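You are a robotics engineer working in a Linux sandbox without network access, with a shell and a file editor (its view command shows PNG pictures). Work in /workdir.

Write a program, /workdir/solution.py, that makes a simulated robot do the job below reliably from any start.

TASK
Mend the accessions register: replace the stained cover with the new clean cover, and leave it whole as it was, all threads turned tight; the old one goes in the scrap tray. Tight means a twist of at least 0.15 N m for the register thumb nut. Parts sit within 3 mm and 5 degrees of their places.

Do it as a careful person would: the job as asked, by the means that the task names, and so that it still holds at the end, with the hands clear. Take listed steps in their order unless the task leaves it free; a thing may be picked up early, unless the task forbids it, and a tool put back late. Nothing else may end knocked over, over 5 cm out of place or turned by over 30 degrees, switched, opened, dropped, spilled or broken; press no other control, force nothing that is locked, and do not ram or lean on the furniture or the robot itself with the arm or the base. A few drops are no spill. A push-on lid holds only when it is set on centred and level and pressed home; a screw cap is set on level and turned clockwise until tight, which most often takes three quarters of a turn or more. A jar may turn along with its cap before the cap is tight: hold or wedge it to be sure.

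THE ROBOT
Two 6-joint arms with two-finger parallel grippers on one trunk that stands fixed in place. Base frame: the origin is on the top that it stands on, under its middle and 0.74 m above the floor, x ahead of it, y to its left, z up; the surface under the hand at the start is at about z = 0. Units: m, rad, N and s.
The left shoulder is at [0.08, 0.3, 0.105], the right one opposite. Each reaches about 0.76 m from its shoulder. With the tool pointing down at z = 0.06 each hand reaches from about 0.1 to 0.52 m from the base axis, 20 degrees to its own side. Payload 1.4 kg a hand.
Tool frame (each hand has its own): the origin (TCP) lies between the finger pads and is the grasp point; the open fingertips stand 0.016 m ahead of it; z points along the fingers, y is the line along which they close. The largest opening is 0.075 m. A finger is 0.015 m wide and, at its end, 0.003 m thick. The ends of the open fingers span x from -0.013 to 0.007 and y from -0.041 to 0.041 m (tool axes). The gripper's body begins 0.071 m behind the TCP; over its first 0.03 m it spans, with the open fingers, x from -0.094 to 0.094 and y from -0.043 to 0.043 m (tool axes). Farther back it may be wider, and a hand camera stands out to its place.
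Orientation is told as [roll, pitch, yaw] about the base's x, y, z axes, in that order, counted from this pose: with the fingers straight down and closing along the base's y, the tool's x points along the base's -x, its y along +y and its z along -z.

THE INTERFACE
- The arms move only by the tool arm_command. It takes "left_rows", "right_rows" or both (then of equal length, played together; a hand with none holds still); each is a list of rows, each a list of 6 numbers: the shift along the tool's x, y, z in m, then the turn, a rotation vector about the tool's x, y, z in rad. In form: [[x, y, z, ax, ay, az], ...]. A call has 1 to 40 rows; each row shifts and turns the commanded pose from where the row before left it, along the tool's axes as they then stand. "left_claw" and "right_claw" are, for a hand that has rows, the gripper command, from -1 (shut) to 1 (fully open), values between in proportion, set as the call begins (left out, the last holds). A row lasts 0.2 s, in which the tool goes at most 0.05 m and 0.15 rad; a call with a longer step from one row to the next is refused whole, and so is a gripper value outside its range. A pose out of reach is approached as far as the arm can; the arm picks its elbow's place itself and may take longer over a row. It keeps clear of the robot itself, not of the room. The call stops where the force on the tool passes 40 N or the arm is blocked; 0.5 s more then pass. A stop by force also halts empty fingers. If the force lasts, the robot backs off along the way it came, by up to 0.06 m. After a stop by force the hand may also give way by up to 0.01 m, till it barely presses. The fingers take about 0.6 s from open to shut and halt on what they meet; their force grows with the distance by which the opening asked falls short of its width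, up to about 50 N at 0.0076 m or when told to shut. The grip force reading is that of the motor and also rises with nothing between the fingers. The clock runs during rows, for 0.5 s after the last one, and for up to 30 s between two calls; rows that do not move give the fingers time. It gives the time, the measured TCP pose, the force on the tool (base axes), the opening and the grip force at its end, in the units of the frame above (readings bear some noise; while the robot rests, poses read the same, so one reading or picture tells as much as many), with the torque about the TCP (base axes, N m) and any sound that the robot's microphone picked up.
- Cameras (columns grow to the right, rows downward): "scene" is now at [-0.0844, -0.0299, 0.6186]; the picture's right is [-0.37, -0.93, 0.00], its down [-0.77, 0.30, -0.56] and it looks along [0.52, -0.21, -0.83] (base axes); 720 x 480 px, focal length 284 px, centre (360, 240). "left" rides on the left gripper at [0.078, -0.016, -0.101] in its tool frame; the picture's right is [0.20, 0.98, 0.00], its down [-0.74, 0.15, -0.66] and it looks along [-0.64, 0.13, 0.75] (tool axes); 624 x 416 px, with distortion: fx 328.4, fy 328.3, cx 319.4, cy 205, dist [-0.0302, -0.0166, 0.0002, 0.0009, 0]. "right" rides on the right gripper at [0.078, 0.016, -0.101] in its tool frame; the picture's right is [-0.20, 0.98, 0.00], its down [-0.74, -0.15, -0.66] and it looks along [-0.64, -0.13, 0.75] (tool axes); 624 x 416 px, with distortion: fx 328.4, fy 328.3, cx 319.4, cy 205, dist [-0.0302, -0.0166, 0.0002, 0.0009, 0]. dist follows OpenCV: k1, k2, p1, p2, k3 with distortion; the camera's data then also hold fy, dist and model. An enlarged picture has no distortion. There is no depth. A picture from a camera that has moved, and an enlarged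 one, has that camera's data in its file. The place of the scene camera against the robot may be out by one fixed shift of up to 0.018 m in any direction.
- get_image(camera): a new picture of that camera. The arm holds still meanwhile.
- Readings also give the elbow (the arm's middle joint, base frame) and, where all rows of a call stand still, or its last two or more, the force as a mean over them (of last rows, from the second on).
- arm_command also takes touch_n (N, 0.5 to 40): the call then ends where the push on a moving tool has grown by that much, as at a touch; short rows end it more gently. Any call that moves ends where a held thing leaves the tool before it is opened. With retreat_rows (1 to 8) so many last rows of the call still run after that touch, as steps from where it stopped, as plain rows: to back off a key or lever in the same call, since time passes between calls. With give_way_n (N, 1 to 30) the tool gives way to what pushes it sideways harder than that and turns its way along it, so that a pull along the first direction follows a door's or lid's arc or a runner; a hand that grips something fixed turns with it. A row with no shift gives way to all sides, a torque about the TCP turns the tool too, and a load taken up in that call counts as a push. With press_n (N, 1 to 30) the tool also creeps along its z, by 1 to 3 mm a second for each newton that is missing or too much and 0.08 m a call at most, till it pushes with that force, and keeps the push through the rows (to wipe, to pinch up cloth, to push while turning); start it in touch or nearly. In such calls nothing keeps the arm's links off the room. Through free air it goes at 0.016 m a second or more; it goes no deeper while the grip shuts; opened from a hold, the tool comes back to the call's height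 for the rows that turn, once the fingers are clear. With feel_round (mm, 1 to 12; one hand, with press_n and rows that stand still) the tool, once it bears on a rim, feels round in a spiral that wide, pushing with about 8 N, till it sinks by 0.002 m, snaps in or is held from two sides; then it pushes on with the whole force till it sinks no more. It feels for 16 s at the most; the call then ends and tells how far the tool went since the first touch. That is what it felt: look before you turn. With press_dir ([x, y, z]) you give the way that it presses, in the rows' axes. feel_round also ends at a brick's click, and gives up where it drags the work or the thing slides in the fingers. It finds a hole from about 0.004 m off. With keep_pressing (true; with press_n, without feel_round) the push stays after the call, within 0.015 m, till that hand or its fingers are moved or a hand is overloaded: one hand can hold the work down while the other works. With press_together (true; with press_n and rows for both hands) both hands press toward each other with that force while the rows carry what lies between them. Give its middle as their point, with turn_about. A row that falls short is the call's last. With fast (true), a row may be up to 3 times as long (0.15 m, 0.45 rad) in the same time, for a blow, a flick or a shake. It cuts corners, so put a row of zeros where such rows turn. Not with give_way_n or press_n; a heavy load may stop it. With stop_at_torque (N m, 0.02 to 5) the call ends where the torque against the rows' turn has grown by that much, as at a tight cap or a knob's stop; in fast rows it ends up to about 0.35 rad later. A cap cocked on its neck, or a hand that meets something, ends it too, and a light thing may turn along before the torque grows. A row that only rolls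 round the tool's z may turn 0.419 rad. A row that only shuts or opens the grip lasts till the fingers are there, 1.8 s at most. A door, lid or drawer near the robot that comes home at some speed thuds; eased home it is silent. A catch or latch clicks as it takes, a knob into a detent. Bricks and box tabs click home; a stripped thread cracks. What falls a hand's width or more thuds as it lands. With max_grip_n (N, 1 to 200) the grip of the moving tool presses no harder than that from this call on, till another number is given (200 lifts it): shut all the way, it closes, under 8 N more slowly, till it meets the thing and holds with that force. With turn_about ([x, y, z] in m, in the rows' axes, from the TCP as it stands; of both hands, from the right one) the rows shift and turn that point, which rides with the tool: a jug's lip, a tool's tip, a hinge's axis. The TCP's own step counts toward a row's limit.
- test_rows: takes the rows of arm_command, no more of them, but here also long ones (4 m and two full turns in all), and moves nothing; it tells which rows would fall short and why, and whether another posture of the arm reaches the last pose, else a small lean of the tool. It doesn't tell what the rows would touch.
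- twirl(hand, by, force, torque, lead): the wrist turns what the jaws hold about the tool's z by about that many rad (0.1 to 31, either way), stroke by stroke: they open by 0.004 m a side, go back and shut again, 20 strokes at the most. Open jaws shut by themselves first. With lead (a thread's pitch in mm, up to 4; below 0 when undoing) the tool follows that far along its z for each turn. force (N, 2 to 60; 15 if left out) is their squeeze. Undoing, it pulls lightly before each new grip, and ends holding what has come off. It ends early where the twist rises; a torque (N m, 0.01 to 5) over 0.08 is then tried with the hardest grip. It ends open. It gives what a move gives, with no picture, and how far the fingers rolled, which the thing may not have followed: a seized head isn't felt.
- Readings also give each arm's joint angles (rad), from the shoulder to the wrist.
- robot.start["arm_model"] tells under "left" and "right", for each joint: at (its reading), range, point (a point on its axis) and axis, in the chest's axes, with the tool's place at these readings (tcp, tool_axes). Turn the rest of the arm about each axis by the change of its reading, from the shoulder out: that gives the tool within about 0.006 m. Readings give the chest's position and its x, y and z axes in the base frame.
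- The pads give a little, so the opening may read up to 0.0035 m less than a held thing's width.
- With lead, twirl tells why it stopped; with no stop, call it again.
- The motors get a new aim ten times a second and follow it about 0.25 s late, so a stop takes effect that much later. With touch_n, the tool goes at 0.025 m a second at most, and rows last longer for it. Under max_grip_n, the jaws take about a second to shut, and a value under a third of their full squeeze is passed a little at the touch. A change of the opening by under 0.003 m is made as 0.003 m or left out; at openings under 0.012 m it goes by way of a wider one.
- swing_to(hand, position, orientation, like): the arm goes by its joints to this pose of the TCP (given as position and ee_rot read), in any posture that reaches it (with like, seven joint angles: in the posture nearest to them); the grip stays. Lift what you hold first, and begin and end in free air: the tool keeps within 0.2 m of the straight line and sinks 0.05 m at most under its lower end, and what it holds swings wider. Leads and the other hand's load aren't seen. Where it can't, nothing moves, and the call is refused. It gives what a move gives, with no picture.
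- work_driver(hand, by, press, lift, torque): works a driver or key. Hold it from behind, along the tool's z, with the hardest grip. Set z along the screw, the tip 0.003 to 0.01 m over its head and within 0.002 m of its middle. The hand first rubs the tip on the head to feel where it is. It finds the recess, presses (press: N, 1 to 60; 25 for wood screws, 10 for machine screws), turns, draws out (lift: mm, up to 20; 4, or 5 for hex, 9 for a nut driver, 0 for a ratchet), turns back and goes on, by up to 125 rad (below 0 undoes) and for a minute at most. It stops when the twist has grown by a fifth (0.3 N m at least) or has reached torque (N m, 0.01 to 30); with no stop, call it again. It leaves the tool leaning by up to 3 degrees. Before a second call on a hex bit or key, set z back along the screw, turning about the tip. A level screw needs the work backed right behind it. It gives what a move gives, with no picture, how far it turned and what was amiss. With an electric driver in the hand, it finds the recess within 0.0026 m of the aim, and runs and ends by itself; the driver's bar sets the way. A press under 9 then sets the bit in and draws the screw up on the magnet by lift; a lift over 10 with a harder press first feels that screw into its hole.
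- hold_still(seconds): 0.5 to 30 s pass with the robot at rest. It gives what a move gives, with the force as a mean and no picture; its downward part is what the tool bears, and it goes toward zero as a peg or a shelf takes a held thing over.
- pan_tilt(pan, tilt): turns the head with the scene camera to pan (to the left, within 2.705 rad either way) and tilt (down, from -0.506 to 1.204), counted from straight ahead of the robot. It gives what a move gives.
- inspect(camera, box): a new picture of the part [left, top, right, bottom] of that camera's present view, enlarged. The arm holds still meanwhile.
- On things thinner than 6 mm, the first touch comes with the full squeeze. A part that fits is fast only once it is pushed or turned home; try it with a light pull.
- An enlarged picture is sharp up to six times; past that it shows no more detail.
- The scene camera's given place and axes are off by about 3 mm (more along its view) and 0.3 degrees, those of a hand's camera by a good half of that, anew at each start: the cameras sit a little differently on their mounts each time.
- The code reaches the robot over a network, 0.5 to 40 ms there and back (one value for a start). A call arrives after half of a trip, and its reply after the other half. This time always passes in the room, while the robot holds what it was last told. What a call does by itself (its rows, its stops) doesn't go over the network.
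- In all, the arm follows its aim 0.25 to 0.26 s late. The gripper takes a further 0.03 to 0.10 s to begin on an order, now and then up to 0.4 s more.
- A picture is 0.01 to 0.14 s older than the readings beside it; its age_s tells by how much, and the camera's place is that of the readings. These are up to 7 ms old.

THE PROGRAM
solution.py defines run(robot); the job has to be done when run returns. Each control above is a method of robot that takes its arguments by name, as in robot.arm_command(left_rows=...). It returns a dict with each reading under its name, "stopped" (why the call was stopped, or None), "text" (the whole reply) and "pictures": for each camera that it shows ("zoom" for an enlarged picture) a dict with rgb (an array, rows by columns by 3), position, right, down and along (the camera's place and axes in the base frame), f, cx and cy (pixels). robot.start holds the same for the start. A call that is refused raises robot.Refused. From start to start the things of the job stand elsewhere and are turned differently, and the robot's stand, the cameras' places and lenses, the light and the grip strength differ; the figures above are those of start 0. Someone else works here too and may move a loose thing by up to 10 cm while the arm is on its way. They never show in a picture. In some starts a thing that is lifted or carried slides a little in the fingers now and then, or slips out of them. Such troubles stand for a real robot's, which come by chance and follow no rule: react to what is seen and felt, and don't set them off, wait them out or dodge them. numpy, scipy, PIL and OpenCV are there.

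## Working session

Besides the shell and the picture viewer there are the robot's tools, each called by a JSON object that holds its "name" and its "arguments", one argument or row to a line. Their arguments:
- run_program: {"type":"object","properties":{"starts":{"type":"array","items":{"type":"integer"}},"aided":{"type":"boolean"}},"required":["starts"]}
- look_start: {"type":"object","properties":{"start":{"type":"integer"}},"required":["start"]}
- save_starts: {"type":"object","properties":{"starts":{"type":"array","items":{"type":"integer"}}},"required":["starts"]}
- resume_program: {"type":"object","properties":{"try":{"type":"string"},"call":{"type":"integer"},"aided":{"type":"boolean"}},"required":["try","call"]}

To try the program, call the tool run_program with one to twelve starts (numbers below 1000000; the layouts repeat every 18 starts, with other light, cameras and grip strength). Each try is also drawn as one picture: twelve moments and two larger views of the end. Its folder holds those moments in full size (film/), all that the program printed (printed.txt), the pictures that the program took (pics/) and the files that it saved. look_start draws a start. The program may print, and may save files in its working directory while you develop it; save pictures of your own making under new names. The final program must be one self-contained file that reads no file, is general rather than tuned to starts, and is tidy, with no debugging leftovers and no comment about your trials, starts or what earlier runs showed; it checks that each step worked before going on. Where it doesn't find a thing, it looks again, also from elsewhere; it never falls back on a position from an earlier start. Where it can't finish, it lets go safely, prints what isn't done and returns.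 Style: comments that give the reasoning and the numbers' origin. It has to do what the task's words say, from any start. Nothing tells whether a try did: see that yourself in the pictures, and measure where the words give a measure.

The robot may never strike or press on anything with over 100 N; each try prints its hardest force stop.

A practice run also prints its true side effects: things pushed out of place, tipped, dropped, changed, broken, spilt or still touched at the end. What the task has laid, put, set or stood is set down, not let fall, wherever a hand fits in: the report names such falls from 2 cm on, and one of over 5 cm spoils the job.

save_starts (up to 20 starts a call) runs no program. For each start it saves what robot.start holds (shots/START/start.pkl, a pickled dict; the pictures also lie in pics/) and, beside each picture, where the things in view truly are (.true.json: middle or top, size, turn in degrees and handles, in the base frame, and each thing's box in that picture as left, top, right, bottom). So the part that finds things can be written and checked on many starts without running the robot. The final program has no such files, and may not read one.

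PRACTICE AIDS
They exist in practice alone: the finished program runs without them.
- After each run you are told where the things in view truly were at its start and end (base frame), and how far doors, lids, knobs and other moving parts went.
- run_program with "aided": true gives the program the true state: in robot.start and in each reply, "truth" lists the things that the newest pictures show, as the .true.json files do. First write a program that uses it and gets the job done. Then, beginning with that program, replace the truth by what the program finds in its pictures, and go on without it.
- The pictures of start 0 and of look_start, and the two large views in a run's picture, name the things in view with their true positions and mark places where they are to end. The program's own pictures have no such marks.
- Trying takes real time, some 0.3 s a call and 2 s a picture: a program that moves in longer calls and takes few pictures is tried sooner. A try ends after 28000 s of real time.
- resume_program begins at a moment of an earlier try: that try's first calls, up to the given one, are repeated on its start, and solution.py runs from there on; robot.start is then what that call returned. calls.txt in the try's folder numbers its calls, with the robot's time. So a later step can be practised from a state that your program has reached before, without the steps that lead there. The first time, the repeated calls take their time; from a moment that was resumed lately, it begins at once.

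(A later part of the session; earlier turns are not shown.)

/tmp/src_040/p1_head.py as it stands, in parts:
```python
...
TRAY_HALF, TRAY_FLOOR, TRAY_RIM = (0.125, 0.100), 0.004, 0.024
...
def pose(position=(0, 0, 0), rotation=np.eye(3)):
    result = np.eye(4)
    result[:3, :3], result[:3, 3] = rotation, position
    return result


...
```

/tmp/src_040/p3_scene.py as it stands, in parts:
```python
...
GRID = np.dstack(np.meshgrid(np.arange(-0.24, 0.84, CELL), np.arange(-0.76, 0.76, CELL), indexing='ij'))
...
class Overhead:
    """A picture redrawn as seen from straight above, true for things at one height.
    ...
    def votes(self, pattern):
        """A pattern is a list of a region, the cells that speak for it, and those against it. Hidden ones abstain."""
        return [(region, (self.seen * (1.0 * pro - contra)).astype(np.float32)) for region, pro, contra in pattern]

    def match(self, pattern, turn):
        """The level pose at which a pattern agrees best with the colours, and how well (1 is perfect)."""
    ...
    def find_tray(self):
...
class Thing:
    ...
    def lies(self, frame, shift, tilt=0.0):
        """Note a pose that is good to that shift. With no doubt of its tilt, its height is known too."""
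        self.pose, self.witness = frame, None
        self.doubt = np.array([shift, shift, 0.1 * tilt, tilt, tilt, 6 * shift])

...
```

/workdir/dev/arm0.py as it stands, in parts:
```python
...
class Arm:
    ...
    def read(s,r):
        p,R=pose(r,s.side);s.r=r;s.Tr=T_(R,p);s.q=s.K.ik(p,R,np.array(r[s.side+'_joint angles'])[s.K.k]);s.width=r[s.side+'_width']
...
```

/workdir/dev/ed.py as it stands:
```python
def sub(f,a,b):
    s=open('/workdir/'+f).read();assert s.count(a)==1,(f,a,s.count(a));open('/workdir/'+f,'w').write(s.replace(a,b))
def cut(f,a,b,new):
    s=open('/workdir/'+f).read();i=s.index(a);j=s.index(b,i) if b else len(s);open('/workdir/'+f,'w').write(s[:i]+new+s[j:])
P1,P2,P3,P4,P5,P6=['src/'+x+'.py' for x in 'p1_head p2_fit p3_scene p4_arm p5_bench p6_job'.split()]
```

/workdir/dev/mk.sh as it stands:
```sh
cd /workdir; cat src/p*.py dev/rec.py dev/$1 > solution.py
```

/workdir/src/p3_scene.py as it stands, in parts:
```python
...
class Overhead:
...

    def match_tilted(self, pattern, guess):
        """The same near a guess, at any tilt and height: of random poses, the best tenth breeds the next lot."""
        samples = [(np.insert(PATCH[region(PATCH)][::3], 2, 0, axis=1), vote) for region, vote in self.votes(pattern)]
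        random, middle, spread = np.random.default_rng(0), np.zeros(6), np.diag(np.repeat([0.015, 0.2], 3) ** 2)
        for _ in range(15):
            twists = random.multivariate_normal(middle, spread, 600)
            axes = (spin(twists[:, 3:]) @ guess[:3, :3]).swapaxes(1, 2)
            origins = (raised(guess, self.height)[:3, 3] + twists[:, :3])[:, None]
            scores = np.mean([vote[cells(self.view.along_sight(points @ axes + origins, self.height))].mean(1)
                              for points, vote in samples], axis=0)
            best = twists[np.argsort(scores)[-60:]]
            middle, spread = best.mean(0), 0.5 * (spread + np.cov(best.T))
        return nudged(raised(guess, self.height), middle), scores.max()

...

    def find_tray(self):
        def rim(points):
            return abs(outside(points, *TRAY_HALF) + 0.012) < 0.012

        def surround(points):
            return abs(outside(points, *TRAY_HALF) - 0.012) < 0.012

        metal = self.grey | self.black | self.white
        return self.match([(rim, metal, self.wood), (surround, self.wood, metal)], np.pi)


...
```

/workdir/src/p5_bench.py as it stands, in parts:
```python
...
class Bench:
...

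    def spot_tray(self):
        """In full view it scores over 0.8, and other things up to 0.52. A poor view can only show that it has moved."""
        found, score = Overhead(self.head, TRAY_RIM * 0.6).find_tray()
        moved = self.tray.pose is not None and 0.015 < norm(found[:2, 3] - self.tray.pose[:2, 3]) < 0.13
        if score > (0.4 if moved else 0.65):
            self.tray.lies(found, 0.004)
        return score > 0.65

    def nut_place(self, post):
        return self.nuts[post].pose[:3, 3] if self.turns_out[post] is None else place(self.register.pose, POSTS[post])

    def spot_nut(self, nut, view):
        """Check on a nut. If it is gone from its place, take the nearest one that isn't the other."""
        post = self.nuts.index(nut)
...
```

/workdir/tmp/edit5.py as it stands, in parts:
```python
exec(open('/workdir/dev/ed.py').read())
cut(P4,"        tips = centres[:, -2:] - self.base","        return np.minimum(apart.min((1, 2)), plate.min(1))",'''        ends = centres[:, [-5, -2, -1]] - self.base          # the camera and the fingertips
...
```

```bash
cd /workdir; sed -n 401,800p src/p6*.py
```

```text
    def stand_up(self, nut):
        """Get a nut that has fallen to stand on its hub on the bare table.

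        One regrip turns it by up to 78 degrees: from its face to its side, or from there to its hub.
        """
        for _ in range(5):
            self.find_nut(nut)
            self.examine(nut)
            foot = nut.pose[:3, 3]
            room = min(thing.distance(foot) for thing in (self.register, self.old, self.new, self.tray))
            if nut.pose[2, 2] > 0.98 and foot[2] < 0.008 and room > 0.02:
                nut.lies(level((*foot[:2], 0), 0), 0.003)
                self.look(self.worker, nut, tries=8)
                return
            self.turn_over(nut)
        raise Trouble('a thumb nut does not stand upright')

    def take_nuts_off(self):
        for post in self.posts_near_first():
            if self.turns_out[post] is not None:
                self.reach_nut(post)
                self.unscrew(post)
                self.park_nut()

    def start_nut(self, post):
        """Set the nut in the jaws on its post and turn it till its thread holds."""
        arm, register = self.worker, self.register
        sunk = self.viewing_grip(post) @ inv(arm.grip)
        on_tip = level((*POSTS[post, :2], POST_TOP - PAGES_TOP), heading(sunk))
        self.carry(arm, register.pose @ on_tip)
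        register.lies(register.pose, 0.003)
        for offset in SEARCH:
            self.look(arm, register, tries=THOROUGH)
            arm.settle(raised(register.pose @ on_tip @ pose(offset), 0.005) @ arm.grip)
            for _ in range(3):
                self.look(arm, register, tries=3)
                if arm.take_aim(register.pose @ on_tip @ pose(offset), 0 * UP):
                    break
            self.turns_out[post] = THREAD_TURNS
            arm.dip(register.pose @ on_tip, 0 * UP, POST_CONE + 0.003)
            # Once the nut is over the cone, 0.1 rad clockwise makes its thread bite.
            arm.turn_load(-0.3)
            self.look(arm, register, tries=3)
            if not self.comes_off():
                arm.load = None
                self.stroke(post, 0)
                return
            self.turns_out[post] = None
            self.lift(arm)
            self.carry(arm, register.pose @ on_tip)
        raise Trouble('a thumb nut does not go on its post')

    def put_nuts_on(self):
        """The far one first, so that no nut is carried over the other."""
        for nut in self.loose_nuts():
            if not nut.witness:
                self.stand_up(nut)
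        for post in self.posts_near_first()[::-1]:
            if self.turns_out[post] is None:
                self.hold()
                self.pick_nut(self.nuts[post])
                self.start_nut(post)
            elif self.turns_out[post] != 0:
                self.reach_nut(post)
            else:
                continue
            self.screw_down(post)
            self.leave_nut()

    def tighten_in_turn(self):
        """Each nut squeezes the pages and so slackens the other: go on till one needs hardly any more."""
        for post in np.tile(self.posts_near_first()[::-1], 2):
            self.reach_nut(post)
            self.turns_out[post] = 0.0
            self.tighten(post)
            self.leave_nut()
            if -self.turns_out[post] * 2 * np.pi * SEAT_STIFFNESS < 0.08:
                break

    # ---- moving covers

    def grip_costs(self, arm, covers):
        """For each cover pose and each grip, the cost of working there; infinite if out of reach."""
        grips, costs = map(np.array, zip(*bar_grips()))
        lifted = covers.copy()
        lifted[:, 2, 3] = np.maximum(self.carrying_height(self.new, covers), covers[:, 2, 3] + 0.015)
        angles, reached = arm.solve((lifted[:, None] @ grips).reshape(-1, 4, 4), margin=0.07)
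        result = np.full(len(reached), np.inf)
        which = np.flatnonzero(reached)
        if len(which):
            low, reached = arm.solve(covers[which // len(grips)] @ grips[which % len(grips)], margin=0.07)
            own_room = arm.own_room(low)
            cramped = np.maximum(SPACE - np.minimum(self.clearance(arm, angles[which]), own_room + 0.005), 0)
            result[which] = np.where(reached & (own_room > 0.004), costs[which % len(grips)] + 25 * cramped, np.inf)
        return result.reshape(len(covers), -1)

    def on_pages(self):
        """Shifted by 0.08 m, a cover is clear of the posts and its middle still 0.02 m within the pages' end."""
        return [self.register.pose @ pose((shift, 0, 0)) for shift in (0.06, 0.08)]

    def table_room(self, cover, poses):
        """How far a cover at these poses is from the other things, the robot's feet and the table's edge."""
        rims = place_in_each(poses, COVER_RIM)
        rooms = [np.where(self.room.table[cells(rims)], self.room.clearance(rims), -1).min(1)]
        rooms += [thing.distance(rims).min(1) for thing in (self.register, self.tray, self.old, self.new)
                  if thing is not cover and thing is not self.top]
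        round_things = [(nut.pose[:3, 3], NUT_RADIUS) for nut in self.loose_nuts()]
        for point, radius in round_things + [(POLE[0], 0.05)] + [(arm.base, 0.085) for arm in self.arms]:
            local = ((point - poses[:, :3, 3])[:, None] @ poses[:, :3, :3])[:, 0]
            rooms.append(outside(local, *COVER_SIZE) - radius)
        return np.min(rooms, axis=0)

    def stopovers(self, cover):
        """Poses at which a cover can be laid down for a new grip: on bare table, or on the bare pages."""
        steps = np.arange(-0.16, 0.161, 0.04)
        poses = np.array([level((*(cover.pose[:2, 3] + (x, y)), 0), yaw)
                          for x in steps for y in steps for yaw in np.arange(16) * np.pi / 8])
        return np.array([*poses[self.table_room(cover, poses) > 0.025], *self.on_pages()])

    def plan(self, cover, goals):
        """The arm, grip and pose for a cover's next move to one of the goals, and whether it is the last.

        A goal is a row of poses that one grip must reach.
        """
        grips = np.array([grip for grip, _ in bar_grips()])
        shunned = sum(0.5 * (abs(cover.pose @ grips - tool) < 0.02).all((1, 2)) for tool in self.missed)
        here = {arm: self.grip_costs(arm, cover.pose[None])[0] + shunned for arm in self.arms}
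        there = {arm: np.array([self.grip_costs(arm, goal).max(0) for goal in goals]) for arm in self.arms}
        arm = min(self.arms, key=lambda either: (here[either] + there[either]).min())
        costs = here[arm] + there[arm]
        goal, grip = np.unravel_index(costs.argmin(), costs.shape)
        best, least = (arm, grips[grip], goals[goal, 0], True), costs.min()
        # Laying the cover down on the way is worth it only to avoid a very awkward grip.
        if least > 1.5:
            stops = self.stopovers(cover)
            at_stop = {arm: self.grip_costs(arm, stops) for arm in self.arms}
            onward = np.min([(at_stop[arm] + there[arm].min(0)).min(1) for arm in self.arms], axis=0)
            onward += 1 + np.array([norm(gap(cover.pose, stop) * [2, 2, 0, 0, 0, 0.2]) for stop in stops])
            for arm in self.arms:
                costs = here[arm] + at_stop[arm] + onward[:, None]
                stop, grip = np.unravel_index(costs.argmin(), costs.shape)
                if costs.min() < least:
                    best, least = (arm, grips[grip], stops[stop], False), costs.min()
        if least == np.inf:
            raise Trouble(f'the {cover.name} is out of reach')
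        return best

    def pick_cover(self, arm, cover, grip):
        self.rest(arm.other)
        # On the register, the pages hide the edges of the board.
        cover.edges = register_edges if cover.pose[2, 3] > 0.015 else cover_edges
        cover.doubt, cover.witness = np.maximum(cover.doubt, [0.005, 0.005, 0, 0, 0, 0.03]), None
        self.approach(arm, cover, grip, OPENING)
        self.take(arm, cover, 2 * BAR_HALF, 50)
        if cover is self.top:
            self.register.lies(level((*cover.pose[:2, 3], PAGES_TOP), heading(cover.pose)), 0.003)
            self.bind(None)
        if cover.pose[2, 3] > 0.008:
            cover.pose = self.on_pages()[0]        # where to lay it if it has to be put back
        self.lift(arm)
        cover.edges = cover_edges
        self.check_load(arm)

    def bring(self, cover, goals):
        """Get a cover into a hand that can take it to one of the goals. Returns that arm and goal."""
        self.draw_near(cover)
        for _ in range(3):
            arm, grip, goal, last = self.plan(cover, goals)
            self.missed.append(cover.pose @ grip)
            self.pick_cover(arm, cover, grip)
            self.missed.pop()
            if last:
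                return arm, goal
            self.carry(arm, goal)
            self.put_down(arm, goal, OPENING)
            self.rest(arm)
        raise Trouble(f'the {cover.name} cannot be brought to its place')

    def slide_plan(self, cover):
        """The arm, its grip on the board and the shift that bring a cover's bar well within reach, if that helps."""
        arm = min(self.arms, key=lambda either: norm(cover.pose[:3, 3] - either.base))
        as_it_lies = min(self.grip_costs(either, cover.pose[None]).min() for either in self.arms)
        if cover.pose[2, 3] > 0.002 or as_it_lies < 0.5:
            return None
        shifts = np.vstack([ring(0 * UP, radius) for radius in np.arange(0.03, 0.19, 0.03)])
        goals, halfway = (np.array([pose(part * shift) @ cover.pose for shift in shifts]) for part in (1, 0.5))
        least = min(self.table_room(cover, cover.pose[None])[0], 0.02)
        free = np.minimum(self.table_room(cover, goals), self.table_room(cover, halfway)) >= least
        costs = np.where(free, self.grip_costs(arm, goals).min(1) + 3 * norm(shifts, axis=1), np.inf)
        # The fingers are to press as near to the cover's middle as they can, with the camera facing it.
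        grips = np.array([pointing_down((x, y, BOARD + FINGERTIP), yaw) for x in (0, 0.04, 0.08, -0.04)
                          for y in (0, 0.03, -0.03) for yaw in np.arange(8) * np.pi / 4])
        awkward = 5 * norm(grips[:, :2, 3], axis=1) + 2 * (grips[:, :2, 0] * grips[:, :2, 3]).sum(1)
        for frame in (cover.pose, goals[costs.argmin()]):
            angles, reached = arm.solve(frame @ grips, margin=0.15)
            awkward += np.where(reached, self.cramped(arm, angles), np.inf)
        if costs.min() < as_it_lies and awkward.min() < np.inf:
            return arm, grips[awkward.argmin()], shifts[costs.argmin()]
        return None

    def draw_near(self, cover):
        """Press the open fingertips on a cover whose bar is too near or too far, and drag it over the table."""
        for _ in range(2):
            move = self.slide_plan(cover)
            if move is None:
                return
            arm, grip, shift = move
            self.rest(arm.other)
            self.approach(arm, cover, raised(grip, 0.004), OPENING)
            # Aimed 8 mm too low, the arm presses with about 5 N; the drag then leaves it 0.02 m behind its aim.
            start, far = arm.tool, shift * (1 + 0.02 / norm(shift))
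            steps = np.vstack([np.outer(eased(3), -0.008 * UP), np.outer(eased(20), far) - 0.008 * UP])
            path, reached = arm.solve_leaning([pose(step) @ cover.pose @ grip for step in steps], 0.1)
            arm.follow(path[reached], touching=True)
            cover.lies(pose(gap(start, arm.tool)[:3] * [1, 1, 0]) @ cover.pose, 0.005)
            self.rise(arm)
            self.look(arm, cover, tries=THOROUGH)

    def over_posts(self):
        return np.array([[self.register.pose @ pose((PEEP, 0, 0)), self.register.pose]])

    def in_tray(self):
        """Shifted toward its free end, a cover leaves the outer finger room inside the rim."""
        return np.array([[self.tray.pose @ level(TRAY_FLOOR * UP, yaw) @ pose((0.006, 0, 0))] for yaw in (0, np.pi)])

    def draw_near_new_cover(self):
        """Done first, while no nuts lie in its way; and no nut comes off unless the job can be finished."""
        self.draw_near(self.new)
        self.plan(self.new, self.over_posts())

    def old_cover_is_scrapped(self):
        """Flat, and within the tray's outline."""
        rim = place(self.old.pose, COVER_RIM)
        return self.top is not self.old and self.tray.distance(rim).max() < 0.002 and rim[:, 2].max() < 0.016

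    def scrap_old_cover(self):
        self.release()
        self.survey([self.register, self.old, self.new, self.tray])
        if self.old_cover_is_scrapped():
            return
        arm, goal = self.bring(self.old, self.in_tray())
        for _ in range(3):
            self.carry(arm, goal)
            # The tray may have been moved meanwhile; its rim shows all round the cover.
            self.scene()
            self.spot_tray()
            before, goal = goal, min(self.in_tray()[:, 0], key=lambda frame: abs(gap(goal, frame)[5]))
            if norm(gap(before, goal)[:2]) < 0.01:
                break
        self.put_down(arm, goal, 0.04)
        self.survey([self.register, self.old, self.new, self.tray])
        if not self.old_cover_is_scrapped():
            raise Trouble('the stained cover is not in the tray')

    def slide_down(self, arm):
        """Lower a cover whose holes have found the posts, 6 mm at a time: pushed harder, it binds on them."""
        for _ in range(10):
            middle = place(arm.load_pose, BETWEEN_HOLES)
            flat = level(middle, heading(self.register.pose)) @ pose(-BETWEEN_HOLES)
            if middle[2] < PAGES_TOP + 0.004:
                self.register.lies(raised(flat, PAGES_TOP - middle[2]), 0.003)
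                return True
            arm.jiggle(raised(flat, -0.006) @ arm.grip)
        return False

    def fit_new_cover(self):
        if self.top is self.new:
            return
        register = self.register
        arm, _ = self.bring(self.new, self.over_posts())
        for offset in SEARCH:
            self.carry(arm, self.over_posts()[0, 0])
            register.lies(register.pose, 0.004)
            self.look(arm, register, tries=THOROUGH)
            on_tips = raised(register.pose, POST_TOP - PAGES_TOP) @ pose(offset)
            arm.settle(raised(on_tips, 0.007) @ arm.grip)
            arm.take_aim(on_tips, BETWEEN_HOLES)
            arm.dip(on_tips, BETWEEN_HOLES, 0.008)
            self.check_load(arm)
            if place(arm.load_pose, BETWEEN_HOLES)[2] < POST_TOP - 0.0035 and self.slide_down(arm):
                self.put_down(arm, register.pose, OPENING)
                self.bind(self.new)
                self.look(arm, register, tries=THOROUGH)
                return
            self.lift(arm)
        raise Trouble('the clean cover does not go on the posts')

    # ---- ending, and starting afresh

    def check_all(self):
        """With the hands folded away, see that all is where it belongs."""
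        self.release()
        self.survey([self.register, self.old, self.tray])
        if not self.old_cover_is_scrapped():
            self.scrap_old_cover()

    def set_down(self, arm):
        """Put a load where it can safely lie; failing that, lower it on the spot till it touches."""
        try:
            self.check_load(arm)
            self.lift(arm)
            if arm.load in self.nuts:
                self.park_nut()
            else:
                goal = arm.load.pose
                self.carry(arm, goal)
                self.put_down(arm, goal, OPENING)
        except Trouble:
            if arm.load and arm.width > 0.018:
                arm.line(raised(arm.tool, -arm.load_pose[2, 3]), step=0.004, lean=0.3, touching=True, touch_n=8)
            if arm.load:
                self.let_go(arm, OPENING)

    def free_hands(self):
        for arm in self.arms:
            if arm.load in self.nuts and self.turns_out[self.nuts.index(arm.load)] is not None:
                arm.load = None               # it may be on its thread
            if arm.load:
                self.set_down(arm)
            elif not (self.holding and arm is self.holder):
                if arm.width < OPENING - 0.005:
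                    arm.jaws(OPENING)
                self.rise(arm)
        self.release()

    def start_afresh(self):
        """After a trouble: empty the hands and find everything anew."""
        self.free_hands()
        if self.worker:
            self.survey([self.register, self.old, self.new, self.tray, *self.nuts])
            for nut in self.loose_nuts():
                if nut.pose[2, 3] > 0.002:        # on something, and so in the way
                    self.stand_up(nut)

    def attempt(self, step):
        """Every step can be taken up again from wherever a trouble has left it."""
        for retry in range(ATTEMPTS):
            try:
                if retry:
                    self.start_afresh()
                if retry == 3:                # by now a false calibration is as likely as bad luck
                    for arm in self.arms:
                        arm.doubt = arm.doubt + Arm.FIRST_DOUBT / 2
                step()
                return True
            except (Trouble, self.robot.Refused) as trouble:
                print(f'Trouble: {trouble}')
        return False


def run(robot):
    job = Job(robot)
    steps = [('finding the parts', job.find_things),
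             ('getting the clean cover within reach', job.draw_near_new_cover),
             ('taking the thumb nuts off', job.take_nuts_off),
             ('laying the stained cover in the scrap tray', job.scrap_old_cover),
             ('fitting the clean cover', job.fit_new_cover),
             ('screwing the thumb nuts on', job.put_nuts_on),
             ('tightening them in turn', job.tighten_in_turn),
             ('the last check', job.check_all)]
    while steps and job.attempt(steps[0][1]):
        steps.pop(0)
    if not steps:
        print('The register is mended and the stained cover is in the scrap tray.')
        return
    try:
        job.free_hands()
    except (Trouble, robot.Refused) as trouble:
        print(f'Trouble: {trouble}')
    print('Not done: ' + '; '.join(name for name, _ in steps) + '.')
```

```bash
cd /workdir; cat dev/ed.py; python - <<'EOF'
exec(open('/workdir/dev/ed.py').read())
sub(P3,'''    def match_tilted(self, pattern, guess):''','''    def agreement(self, pattern, frame):
        """How well it agrees at a given level pose."""
        points = (GRID - frame[:2, 3]) @ frame[:2, :2]
        return np.mean([vote[region(points)].mean() for region, vote in self.votes(pattern)])

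    def match_tilted(self, pattern, guess):''')
sub(P3,'''"""The same near a guess, at any tilt and height: of random poses, the best tenth breeds the next lot."""''',
'''"""A match near a guess, at any tilt and height: of random poses, the best tenth breeds the next lot."""''')
sub(P3,'''    def find_tray(self):''','''    def tray_pattern(self):''')
sub(P3,'''        return self.match([(rim, metal, self.wood), (surround, self.wood, metal)], np.pi)''','''        return [(rim, metal, self.wood), (surround, self.wood, metal)]''')
cut(P5,'''    def spot_tray(self):''','''    def nut_place(self, post):''','''    def spot_tray(self):
        """In full view it scores over 0.8, and other things up to 0.52. True if it is in full view."""
        overhead, before = Overhead(self.head, TRAY_RIM * 0.6), self.tray.pose
        pattern = overhead.tray_pattern()
        found, score = overhead.match(pattern, np.pi)
        # A poor view can only show that it has been moved. What is hidden lets a false place gain up to 0.11.
        moved = (before is not None and norm(found[:2, 3] - before[:2, 3]) < 0.13
                 and score > max(0.4, overhead.agreement(pattern, before) + 0.14))
        if moved or score > 0.65:
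            self.tray.lies(found, 0.004)
        return score > 0.65

''')
EOF
grep -n "find_tray" src/*.py dev/rec.py dev/e1[145].py; sed -n '/def spot_tray/,/def spot_nut/p' src/p5_bench.py; cat dev/e15.py; cat dev/att2.py
```

```text
def sub(f,a,b):
    s=open('/workdir/'+f).read();assert s.count(a)==1,(f,a,s.count(a));open('/workdir/'+f,'w').write(s.replace(a,b))
def cut(f,a,b,new):
    s=open('/workdir/'+f).read();i=s.index(a);j=s.index(b,i) if b else len(s);open('/workdir/'+f,'w').write(s[:i]+new+s[j:])
P1,P2,P3,P4,P5,P6=['src/'+x+'.py' for x in 'p1_head p2_fit p3_scene p4_arm p5_bench p6_job'.split()]
    def spot_tray(self):
        """In full view it scores over 0.8, and other things up to 0.52. True if it is in full view."""
        overhead, before = Overhead(self.head, TRAY_RIM * 0.6), self.tray.pose
        pattern = overhead.tray_pattern()
        found, score = overhead.match(pattern, np.pi)
        # A poor view can only show that it has been moved. What is hidden lets a false place gain up to 0.11.
        moved = (before is not None and norm(found[:2, 3] - before[:2, 3]) < 0.13
                 and score > max(0.4, overhead.agreement(pattern, before) + 0.14))
        if moved or score > 0.65:
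            self.tray.lies(found, 0.004)
        return score > 0.65

    def nut_place(self, post):
        return self.nuts[post].pose[:3, 3] if self.turns_out[post] is None else place(self.register.pose, POSTS[post])

    def spot_nut(self, nut, view):
def nuts_true():
    for e in RB.log[::-1]:
        if e['r'].get('truth'): return [(np.round(np.array(t['centre'])*1e3).astype(int).tolist(),t['tilt']) for t in e['r']['truth'] if 'nut' in t['name'] and 'centre' in t]
_ex=Job.examine
def _ex2(s,nut):
    m=place(nut.pose,NUT_MIDDLE*UP)
    try: _ex(s,nut)
    finally: say('EXAM from',(m*1e3).round(),'to',(place(nut.pose,NUT_MIDDLE*UP)*1e3).round(1),'tilt',round(np.degrees(np.arccos(nut.pose[2,2]))),'true',nuts_true())
Job.examine=_ex2
_ffn=fit_fallen_nut
def fit_fallen_nut(views,middle):
    global say
    keep,say=say,lambda *a:None;Fit.__init__=_fit
    try: r=_ffn(views,middle)
    finally: say=keep;Fit.__init__=_fit2
    pickle.dump(([v.__dict__ for v in views],middle,r,nuts_true()),open(f'views{RB.n:03d}.pkl','wb'))
    cv2.imwrite(f'x{RB.n:03d}.jpg',np.hstack([draw(v,inv(v.pose)@(pose(middle) if r is None else r),nut_edges) for v in views])[...,::-1]);return r

DROPS={}
_ml=Job.move_load
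def _ml2(s,arm,goal):
    key=arm.load.name;n=DROPS.setdefault(key,[0,0]);n[0]+=1
    rng=np.random.default_rng([n[0],len(key),int(abs(RB.start['right_position'][0])*1e4),int(abs(RB.start['left_position'][0])*1e4)])
    if n[1]>=(1 if 'nut' in key else 2) or rng.random()>(.2 if 'nut' in key else .7 if n[1]==0 else .4): return _ml(s,arm,goal)
    n[1]+=1;share=rng.uniform(.15,1)
    def follow(path,**o):
        del arm.follow;k=max(int(share*len(path)),2);arm.follow(path[:k]);arm.jaws(.05);say('DROPPED',key,k,len(path));return False
    arm.follow=follow
    try: _ml(s,arm,goal)
    finally: arm.__dict__.pop('follow',None)
Job.move_load=_ml2
_sv=Job.survey
def _sv2(s,things):
    try: _sv(s,things)
    finally:
        if any(n[1] for n in DROPS.values()) and s.new.pose is not None:
            T={t['name']:t for t in RB.last.get('truth',[]) if 'centre' in t}
            say('SURVEY',*['%s est %s %d t%d true %s %s t%s;'%(c.name[:5],(place(c.pose,.007*UP)*1e3).round().astype(int),np.degrees(heading(c.pose)),np.degrees(tilt_of(c.pose)),*((np.round(np.array(T[c.name]['centre'])*1e3).astype(int),T[c.name]['yaw'],T[c.name]['tilt']) if c.name in T else '???')) for c in (s.old,s.new) if c in things])
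Job.survey=_sv2
def go(): whole()
exec(open('/workdir/dev/lib.py').read())
import re
from multiprocessing import Pool
src=open('/workdir/src/p2_fit.py').read();src=src[src.index('def fit_fallen_nut'):].replace('return best','return best,most')
for a,b in zip(sys.argv[2::2],sys.argv[3::2]): assert a in src,a;src=src.replace(a,b)
exec(src)
def one(f):
    V,m,r,tr=pickle.load(open(f,'rb'));views=[]
    for d in V: v=View.__new__(View);v.__dict__.update(d);views.append(v)
    tr=min(tr,key=lambda t:norm(np.array(t[0])/1e3-m));out=[];rng=np.random.default_rng(0);t=time.time()
    for k in range(3):
        b,most=fit_fallen_nut(views,m+(k>0)*rng.normal(0,1,3)*[.005,.005,.003])
        out.append('%3.0f° z%4.1f m%3.0f'%(np.degrees(np.arccos(b[2,2])),place(b,NUT_MIDDLE*UP)[2]*1e3,most))
    return f[14:-4].replace('_start','/').replace('/views','/')+f' true {tr[1]:3} z{tr[0][2]:3} | '+' | '.join(out)+' %.0fs'%((time.time()-t)/3)
with Pool(2) as p:
    for l in p.imap(one,sorted(glob.glob(f'/workdir/runs/{sys.argv[1]}/views*.pkl'))): print(l,flush=True)
```

```bash
cd /workdir; sed -i 's/    try: _sv(s,things)/    try: return _sv(s,things)/' dev/e15.py; cat dev/rec.py | head -80; timeout 560 python dev/att2.py '04*' 2>&1 | cut -c1-130 | tail -40
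```

```text
# ======== development only
import pickle, os, time, traceback, sys
np.set_printoptions(precision=3,suppress=True,linewidth=200)
class Rec:
    def __init__(s,robot): s.robot=robot; s.log=[]; s.start=robot.start; s.note={}; s.Refused=robot.Refused; s.last=robot.start; s.n=0; s.t=robot.start['time']
    def __getattr__(s,name):
        def f(**kw):
            r=getattr(s.robot,name)(**kw);s.n+=1
            s.log.append(dict(name=name,kw=kw,r=r,note=dict(s.note),n=s.n))
            if 'time' in r: s.last=r;s.t=r['time']
            if r.get('stopped'): say('STOP',r['stopped'][:110])
            for k in r:
                if 'reach' in k or 'sound' in k or 'hear' in k or 'leant' in k: say('NOTE',k[:30],str(r[k])[:110])
            return r
        return f
    def save(s): pickle.dump(dict(start=s.start,log=s.log),open('log.pkl','wb'))
RB=None;OUT=None
def say(*a):
    OUT.write(f'[{RB.n} {RB.t:.0f}] '+' '.join(f'{x:.3f}' if isinstance(x,float) else str(x) for x in a)+'\n');OUT.flush()
def truth(name,r=None): return [level([*t['centre'][:2],t['foot_top_z'][0]],np.radians(t['yaw'])) for t in (r or RB.last).get('truth',[]) if t['name']==name and 'centre' in t]
def draw(view,frame,model,name=None):
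    im=view.image.astype('u1');E=model(inv(frame)[:3,3]);found,across,seen,sharp=find_edges(view,frame,E,3);u=view.pixels(place(frame,E[:,:3]))
    good=sharp&(abs(((u-found)*across).sum(1))<1.5)
    for p,s,g in zip(u,seen,good):
        if s: cv2.circle(im,(int(round(p[0])),int(round(p[1]))),1,(0,255,0) if g else (0,128,255),-1)
    if name: cv2.imwrite(name,im[...,::-1])
    return im
_fit=Fit.__init__
def _fit2(s,view,model,guess,doubt,tries=1):
    _fit(s,view,model,guess,doubt,tries)
    say('fit',model.__name__,'OK' if s.convincing else 'FAIL',s.matched,round(s.share,2),(s.twist[:3]*1e3).round(1),np.degrees(s.twist[3:]).round(1))
    draw(view,s.pose,model,f'f{RB.n:03d}.jpg')
Fit.__init__=_fit2
def _trace(cls,names):
    for name in names:
        if not hasattr(cls,name): continue
        def mk(name,f):
            def g(s,*a,**k):
                say('>',name,*[getattr(x,'side',None) or getattr(x,'name',None) or (x if np.isscalar(x) else '') for x in a]);return f(s,*a,**k)
            return g
        setattr(cls,name,mk(name,getattr(cls,name)))
_trace(Job,'survey hold release reach_nut unscrew park_nut take put_down pick_cover carry draw_near approach start_afresh start_nut tighten screw_down set_down pick_nut slide_down examine turn_over stand_up move_load'.split())
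_follow=Arm.follow
def _follow2(s,path,touching=False,**o):
    r=_follow(s,path,touching,**o);d=gap(s.tool_at(path[-1])[0],s.tool)
    say('  mv',s.side[0],len(path),'F' if o.get('fast') else '','T' if touching else '','tcp',(s.tool[:3,3]*1e3).round(1),'miss',(d[:3]*1e3).round(1),((s.angles-path[-1])*1e3).round(0).astype(int),'w',round(s.width*1e3,1),'F',s.reading('wrist_force'),'Mz',s.reading('moment')[2]);return r
Arm.follow=_follow2
CK='/workdir/tmp/ck';os.makedirs(CK,exist_ok=True)
def _key(r): return '%.1f_%.4f_%.4f_%.4f'%(r['time'],r['left_position'][0],r['left_position'][1],r['right_position'][1])
class _P(pickle.Pickler):
    def persistent_id(s,o):
        if o is RB: return ('rb',)
        if isinstance(o,type(say)) and o.__name__.endswith('_edges'): return ('g',o.__name__)
        if isinstance(o,type) and globals().get(o.__name__) is o and o.__name__ in ('Job','Arm','Chain','Room','Thing','View','Nut'): return ('g',o.__name__)
class _U(pickle.Unpickler):
    def persistent_load(s,p): return RB if p[0]=='rb' else globals()[p[1]]
def checkpoint(job,label):
    r=RB.hold_still(seconds=.5);say('CHECKPOINT',label,'call',RB.n)
    _P(open(f'{CK}/{_key(r)}.pkl','wb')).dump((job,label,RB.n,{k:v for k,v in RB.start.items() if k!='pictures'}))
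def restore():
    if RB.start['time']==0: return Job(RB),None
    job,label,RB.n,RB.start=_U(open(CK+'/'+min(os.listdir(CK),key=lambda f:norm((np.array(f[:-4].split('_'),float)-np.array(_key(RB.start).split('_'),float))*[.01,1,1,1])),'rb')).load();job.arms[0].other,job.arms[1].other=job.arms[::-1];return job,label
def stages(steps):
    job,label=restore();names=[n for n,_ in steps]
    for n,f in steps[0 if label is None else names.index(label)+1:]:
        say('=====',n);f(job);checkpoint(job,n)
    return job
def run(robot):
    global RB,OUT
    RB=Rec(robot);OUT=open('trace.txt','w')
    try: go()
    except Exception: t='\n'.join(l[:150] for l in traceback.format_exc().split('\n') if l.strip(' ~^') and ' in g' not in l and 'say(' not in l);say(t[-900:]);print(t[-500:])
    finally: RB.save()
import builtins
def print(*a): say('PRINT',*a);builtins.print(*a)
_ta=Arm.take_aim
def _ta2(s,goal,point):
    n=RB.n;b=s.dip_steps(goal,point);r=_ta(s,goal,point);say('  aim',RB.n-n,(b[3:]*1e3).round(1),'->',(s.dip_steps(goal,point)[3:]*1e3).round(1));return r
Arm.take_aim=_ta2
040/1/374 true  90 z 13 |  91° z10.5 m111 |  91° z 8.7 m112 |  91° z10.9 m111 16s
040/1/395 true   0 z  7 |   2° z 7.8 m147 |   1° z10.9 m146 |   2° z 7.3 m154 13s
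040/110/374 true   1 z 65 | 180° z 8.8 m141 | 180° z 8.9 m141 | 178° z 6.9 m142 14s
040/110/395 true  90 z 13 |  91° z 9.7 m102 |  41° z 7.8 m 81 |  41° z 7.7 m 81 36s
040/110/416 true   0 z  7 |   1° z 9.3 m154 |   1° z 9.5 m153 |   1° z 8.9 m154 15s
040/122/147 true   0 z 10 |   1° z10.2 m154 |   1° z 9.9 m152 |   1° z11.1 m157 28s
040/122/169 true 180 z  7 | 177° z 6.2 m141 | 177° z 6.2 m148 | 178° z 6.2 m140 17s
040/122/190 true  90 z 13 |  91° z11.2 m121 |  93° z 9.5 m121 |  92° z10.6 m122 26s
040/122/211 true   0 z  7 |   3° z 8.6 m149 |   2° z 9.1 m150 |   2° z 8.8 m148 23s
040/125/359 true  42 z 47 |  43° z49.2 m146 |  43° z49.1 m148 |  43° z49.4 m149 27s
040/125/380 true   0 z  7 |   1° z 8.2 m157 |   1° z 8.5 m159 |   1° z 8.0 m159 13s
040/13/344 true   0 z  7 |   1° z 7.5 m167 |   1° z 8.1 m167 |   1° z 7.6 m166 14s
multiprocessing.pool.RemoteTraceback: 
"""
Traceback (most recent call last):
  File "/workdir/dev/att2.py", line 13, in one
    out.append('%3.0f° z%4.1f m%3.0f'%(np.degrees(np.arccos(b[2,2])),place(b,NUT_MIDDLE*UP)[2]*1e3,most))
               ~~~~~~~~~~~~~~~~~~~~~~^~~~~~~~~~~~~~~~~~~~~~~~~~~~~~~~~~~~~~~~~~~~~~~~~~~~~~~~~~~~~~~~~~~
TypeError: must be real number, not NoneType
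"""

The above exception was the direct cause of the following exception:

Traceback (most recent call last):
  File "/workdir/dev/att2.py", line 16, in <module>
    for l in p.imap(one,sorted(glob.glob(f'/workdir/runs/{sys.argv[1]}/views*.pkl'))): print(l,flush=True)
             ~~~~~~^^^^^^^^^^^^^^^^^^^^^^^^^^^^^^^^^^^^^^^^^^^^^^^^^^^^^^^^^^^^^^^^^^
TypeError: must be real number, not NoneType
```

```bash
cd /workdir; sed -i "s/        out.append('%3.0f° z/        out.append('none' if b is None else '%3.0f° z/" dev/att2.py; (timeout 2400 python dev/att2.py '041*' > /tmp/att2.out 2>&1 &) ; bash dev/mk.sh e15.py; python -c "import ast;ast.parse(open('solution.py').read())"
```

```text
(no output)
```

{"name": "run_program", "arguments": {
  "starts": [11,13,7,3,38,41,50,52],
  "aided": true
}}

```text
start 11: the program ran to its end; ended at 1128 s after 488 calls; force stops 0; side effects: none; picture: runs/042_start11/film.png
truly, at the start (base frame, m): accessions register middle [0.302, 0.085, 0.023], turned -86.0 degrees; clean cover middle [0.256, 0.389, 0.007], turned -99.0 degrees; register thumb nut middle [0.253, 0.173, 0.042], turned -86.0 degrees; register thumb nut middle [0.336, 0.179, 0.042], turned -86.0 degrees; stained cover middle [0.302, 0.085, 0.029], turned -86.0 degrees; scrap tray top [0.34, -0.18, 0.004], turned -90.0 degrees; scrap tray middle [0.34, -0.18, 0.012], turned -90.0 degrees; register leaflet middle [0.59, 0.088, 0.133], turned -91.0 degrees
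truly, at the end (base frame, m): accessions register middle [0.303, 0.083, 0.023], turned -88.0 degrees; clean cover middle [0.303, 0.083, 0.029], turned -89.0 degrees; register thumb nut middle [0.259, 0.173, 0.042], turned 48.0 degrees; register thumb nut middle [0.343, 0.175, 0.042], turned -147.0 degrees; stained cover middle [0.345, -0.19, 0.011], turned -89.0 degrees; scrap tray top [0.34, -0.18, 0.004], turned -90.0 degrees; scrap tray middle [0.34, -0.18, 0.012], turned -90.0 degrees; register leaflet middle [0.59, 0.088, 0.133], turned -91.0 degrees
Trouble: the thumb nut has slipped or was stopped on its way
Trouble: the stained cover has slipped or was stopped on its way
Trouble: the thumb nut is not where it was

start 13: the program ran to its end; ended at 1756 s after 757 calls; force stops 0; side effects: none; picture: runs/042_start13/film.png
truly, at the start (base frame, m): accessions register middle [0.374, 0.127, 0.023], turned -144.0 degrees; clean cover middle [0.52, 0.396, 0.007], turned -168.0 degrees; register thumb nut middle [0.423, 0.215, 0.042], turned -144.0 degrees; register thumb nut middle [0.472, 0.147, 0.042], turned -144.0 degrees; stained cover middle [0.374, 0.127, 0.029], turned -144.0 degrees; scrap tray top [0.184, -0.085, 0.004], turned -135.0 degrees; scrap tray middle [0.184, -0.085, 0.012], turned -135.0 degrees; register leaflet middle [0.632, -0.024, 0.133], turned -135.0 degrees
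truly, at the end (base frame, m): accessions register middle [0.38, 0.126, 0.023], turned -146.0 degrees; clean cover middle [0.38, 0.128, 0.029], turned -146.0 degrees; register thumb nut middle [0.478, 0.143, 0.042], turned 51.0 degrees; register thumb nut middle [0.431, 0.212, 0.042], turned 139.0 degrees; stained cover middle [0.181, -0.088, 0.011], turned -136.0 degrees; scrap tray top [0.184, -0.085, 0.004], turned -135.0 degrees; scrap tray middle [0.184, -0.085, 0.012], turned -135.0 degrees
Trouble: the stained cover has slipped or was stopped on its way
Trouble: the stained cover has slipped or was stopped on its way
Trouble: the thumb nut has slipped or was stopped on its way
Trouble: the left hand cannot get down to the thumb nut
Trouble: the left hand cannot get down to the thumb nut
Trouble: the jaws missed a thumb nut

start 7: the program ran to its end; ended at 1143 s after 542 calls; force stops 0; side effects: none; picture: runs/042_start7/film.png
truly, at the start (base frame, m): accessions register middle [0.337, 0.006, 0.023], turned -91.0 degrees; clean cover middle [0.326, 0.267, 0.007], turned -173.0 degrees; register thumb nut middle [0.297, 0.098, 0.042], turned -91.0 degrees; register thumb nut middle [0.381, 0.096, 0.042], turned -91.0 degrees; stained cover middle [0.337, 0.006, 0.029], turned -91.0 degrees; scrap tray top [0.34, -0.28, 0.004], turned -90.0 degrees; scrap tray middle [0.34, -0.28, 0.012], turned -90.0 degrees; register leaflet middle [0.608, 0.055, 0.133], turned -90.0 degrees
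truly, at the end (base frame, m): accessions register middle [0.336, 0.005, 0.023], turned -94.0 degrees; clean cover middle [0.333, 0.006, 0.029], turned -95.0 degrees; register thumb nut middle [0.3, 0.099, 0.042], turned -108.0 degrees; register thumb nut middle [0.384, 0.093, 0.042], turned -170.0 degrees; stained cover middle [0.342, -0.293, 0.011], turned -91.0 degrees; scrap tray top [0.34, -0.28, 0.004], turned -90.0 degrees; scrap tray middle [0.34, -0.28, 0.012], turned -90.0 degrees
Trouble: the stained cover has slipped or was stopped on its way
Trouble: the clean cover has slipped or was stopped on its way

start 3: the program ran to its end; ended at 1508 s after 680 calls; force stops 0; side effects: none; picture: runs/042_start3/film.png
truly, at the start (base frame, m): accessions register middle [0.353, 0.006, 0.023], turned -73.0 degrees; clean cover middle [0.283, 0.262, 0.007], turned 1.0 degrees; register thumb nut middle [0.287, 0.081, 0.042], turned -73.0 degrees; register thumb nut middle [0.367, 0.105, 0.042], turned -73.0 degrees; stained cover middle [0.353, 0.006, 0.029], turned -73.0 degrees; scrap tray top [0.34, -0.28, 0.004], turned -90.0 degrees; scrap tray middle [0.34, -0.28, 0.012], turned -90.0 degrees; register leaflet middle [0.587, 0.104, 0.133], turned -86.0 degrees
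truly, at the end (base frame, m): accessions register middle [0.363, 0.008, 0.023], turned -72.0 degrees; clean cover middle [0.362, 0.008, 0.029], turned -73.0 degrees; register thumb nut middle [0.296, 0.082, 0.042], turned 121.0 degrees; register thumb nut middle [0.376, 0.108, 0.042], turned -106.0 degrees; stained cover middle [0.343, -0.292, 0.011], turned -90.0 degrees; scrap tray top [0.34, -0.28, 0.004], turned -90.0 degrees; scrap tray middle [0.34, -0.28, 0.012], turned -90.0 degrees; register leaflet middle [0.587, 0.104, 0.133], turned -86.0 degrees
Trouble: the stained cover has slipped or was stopped on its way
Trouble: the clean cover is not where it was
Trouble: the thumb nut has slipped or was stopped on its way

start 38: the program ran to its end; ended at 1551 s after 673 calls; force stops 0; side effects: none; picture: runs/042_start38/film.png
truly, at the start (base frame, m): accessions register middle [0.347, 0.01, 0.023], turned -85.0 degrees; clean cover middle [0.299, 0.289, 0.007], turned 69.0 degrees; register thumb nut middle [0.297, 0.097, 0.042], turned -85.0 degrees; register thumb nut middle [0.38, 0.105, 0.042], turned -85.0 degrees; stained cover middle [0.347, 0.01, 0.029], turned -85.0 degrees; scrap tray top [0.34, -0.28, 0.004], turned -90.0 degrees; scrap tray middle [0.34, -0.28, 0.012], turned -90.0 degrees; register leaflet middle [0.604, 0.128, 0.133], turned -91.0 degrees
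truly, at the end (base frame, m): accessions register middle [0.351, 0.013, 0.023], turned -87.0 degrees; clean cover middle [0.351, 0.014, 0.029], turned -87.0 degrees; register thumb nut middle [0.304, 0.101, 0.042], turned -83.0 degrees; register thumb nut middle [0.388, 0.106, 0.042], turned -89.0 degrees; stained cover middle [0.356, -0.267, 0.011], turned -89.0 degrees; scrap tray top [0.34, -0.28, 0.004], turned -90.0 degrees; scrap tray middle [0.34, -0.28, 0.012], turned -90.0 degrees; register leaflet middle [0.604, 0.128, 0.133], turned -91.0 degrees
Trouble: the stained cover has slipped or was stopped on its way
Trouble: the stained cover has slipped or was stopped on its way
Trouble: the clean cover has slipped or was stopped on its way
Trouble: the clean cover has slipped
Trouble: the clean cover has slipped or was stopped on its way
Trouble: the thumb nut is not where it was

start 41: the program ran to its end; ended at 1107 s after 499 calls; force stops 0; side effects: none; picture: runs/042_start41/film.png
truly, at the start (base frame, m): accessions register middle [0.258, -0.068, 0.023], turned -82.0 degrees; clean cover middle [0.234, 0.172, 0.007], turned 0.0 degrees; register thumb nut middle [0.203, 0.016, 0.042], turned -82.0 degrees; register thumb nut middle [0.286, 0.028, 0.042], turned -82.0 degrees; stained cover middle [0.258, -0.068, 0.029], turned -82.0 degrees; scrap tray top [0.34, -0.38, 0.004], turned -90.0 degrees; scrap tray middle [0.34, -0.38, 0.012], turned -90.0 degrees; register leaflet middle [0.515, -0.011, 0.133], turned -91.0 degrees
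truly, at the end (base frame, m): accessions register middle [0.255, -0.069, 0.023], turned -82.0 degrees; clean cover middle [0.254, -0.068, 0.029], turned -83.0 degrees; register thumb nut middle [0.201, 0.016, 0.042], turned -64.0 degrees; register thumb nut middle [0.284, 0.027, 0.042], turned -121.0 degrees; stained cover middle [0.336, -0.379, 0.011], turned -88.0 degrees; scrap tray top [0.34, -0.38, 0.004], turned -90.0 degrees; scrap tray middle [0.34, -0.38, 0.012], turned -90.0 degrees; register leaflet middle [0.515, -0.011, 0.133], turned -91.0 degrees
Trouble: the thumb nut has slipped or was stopped on its way
Trouble: the stained cover has slipped or was stopped on its way
Trouble: the right hand cannot get down to the clean cover
Trouble: the right hand cannot get down to the clean cover
Trouble: the clean cover has slipped or was stopped on its way

start 50: the program ran to its end; ended at 1668 s after 706 calls; force stops 2, the hardest at 42 N; side effects: none; picture: runs/042_start50/film.png
truly, at the start (base frame, m): accessions register middle [0.294, 0.078, 0.023], turned -82.0 degrees; clean cover middle [0.27, 0.35, 0.007], turned 85.0 degrees; register thumb nut middle [0.24, 0.162, 0.042], turned -82.0 degrees; register thumb nut middle [0.323, 0.173, 0.042], turned -82.0 degrees; stained cover middle [0.294, 0.078, 0.029], turned -82.0 degrees; scrap tray top [0.29, -0.23, 0.004], turned -90.0 degrees; scrap tray middle [0.29, -0.23, 0.012], turned -90.0 degrees; register leaflet middle [0.554, 0.155, 0.133], turned -88.0 degrees
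truly, at the end (base frame, m): accessions register middle [0.297, 0.077, 0.023], turned -86.0 degrees; clean cover middle [0.296, 0.076, 0.029], turned -86.0 degrees; register thumb nut middle [0.16, -0.054, 0.007], turned -63.0 degrees; register thumb nut middle [0.331, 0.171, 0.042], turned 13.0 degrees; stained cover middle [0.295, -0.241, 0.011], turned -90.0 degrees; scrap tray top [0.29, -0.23, 0.004], turned -90.0 degrees; scrap tray middle [0.29, -0.23, 0.012], turned -90.0 degrees; register leaflet middle [0.554, 0.155, 0.133], turned -88.0 degrees
Trouble: the thumb nut has slipped or was stopped on its way
Trouble: the thumb nut has slipped or was stopped on its way
Trouble: the stained cover has slipped or was stopped on its way
Trouble: the clean cover has slipped or was stopped on its way
Trouble: the clean cover has slipped
Trouble: the jaws missed a thumb nut
Trouble: the thumb nut has slipped
Trouble: the left arm was stopped on its way
Trouble: the left arm was stopped on its way
Trouble: the left arm was stopped on its way
Trouble: the left arm was stopped on its way
Trouble: the left arm was stopped on its way
Trouble: the left arm was stopped on its way
aceback (most recent call last):
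  File "solution.py", line 2253, in run
    try: go()
    def go(): whole()
  File "solution.py", line 2275, in whole
    return stages([step(n) for n in 'find_things draw_near_new_cover take_nuts_off scrap_old_cover fit_new_cover put_nuts_on tighten_in_turn check_all
  File "solution.py", line 2248, in stages
  File "solution.py", line 2273, in f
    if not j.attempt(getattr(j,name)): j.free_hands();raise Exception('gave up '+name)
Exception: gave up put_nuts_on

start 52: the program ran to its end; ended at 1426 s after 651 calls; force stops 0; side effects: none; picture: runs/042_start52/film.png
truly, at the start (base frame, m): accessions register middle [0.367, 0.05, 0.023], turned -113.0 degrees; clean cover middle [0.301, 0.319, 0.007], turned -41.0 degrees; register thumb nut middle [0.364, 0.15, 0.042], turned -113.0 degrees; register thumb nut middle [0.442, 0.117, 0.042], turned -113.0 degrees; stained cover middle [0.367, 0.05, 0.029], turned -113.0 degrees; scrap tray top [0.34, -0.28, 0.004], turned -90.0 degrees; scrap tray middle [0.34, -0.28, 0.012], turned -90.0 degrees; register leaflet middle [0.604, 0.173, 0.133], turned -89.0 degrees
truly, at the end (base frame, m): accessions register middle [0.37, 0.05, 0.023], turned -115.0 degrees; clean cover middle [0.369, 0.051, 0.029], turned -116.0 degrees; register thumb nut middle [0.371, 0.15, 0.042], turned -175.0 degrees; register thumb nut middle [0.447, 0.114, 0.042], turned 148.0 degrees; stained cover middle [0.343, -0.292, 0.011], turned -90.0 degrees; scrap tray top [0.34, -0.28, 0.004], turned -90.0 degrees; scrap tray middle [0.34, -0.28, 0.012], turned -90.0 degrees; register leaflet middle [0.604, 0.173, 0.133], turned -89.0 degrees
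Trouble: the thumb nut has slipped or was stopped on its way
Trouble: the stained cover has slipped
Trouble: the stained cover has slipped
Trouble: the stained cover has slipped
Trouble: the stained cover has slipped or was stopped on its way
```

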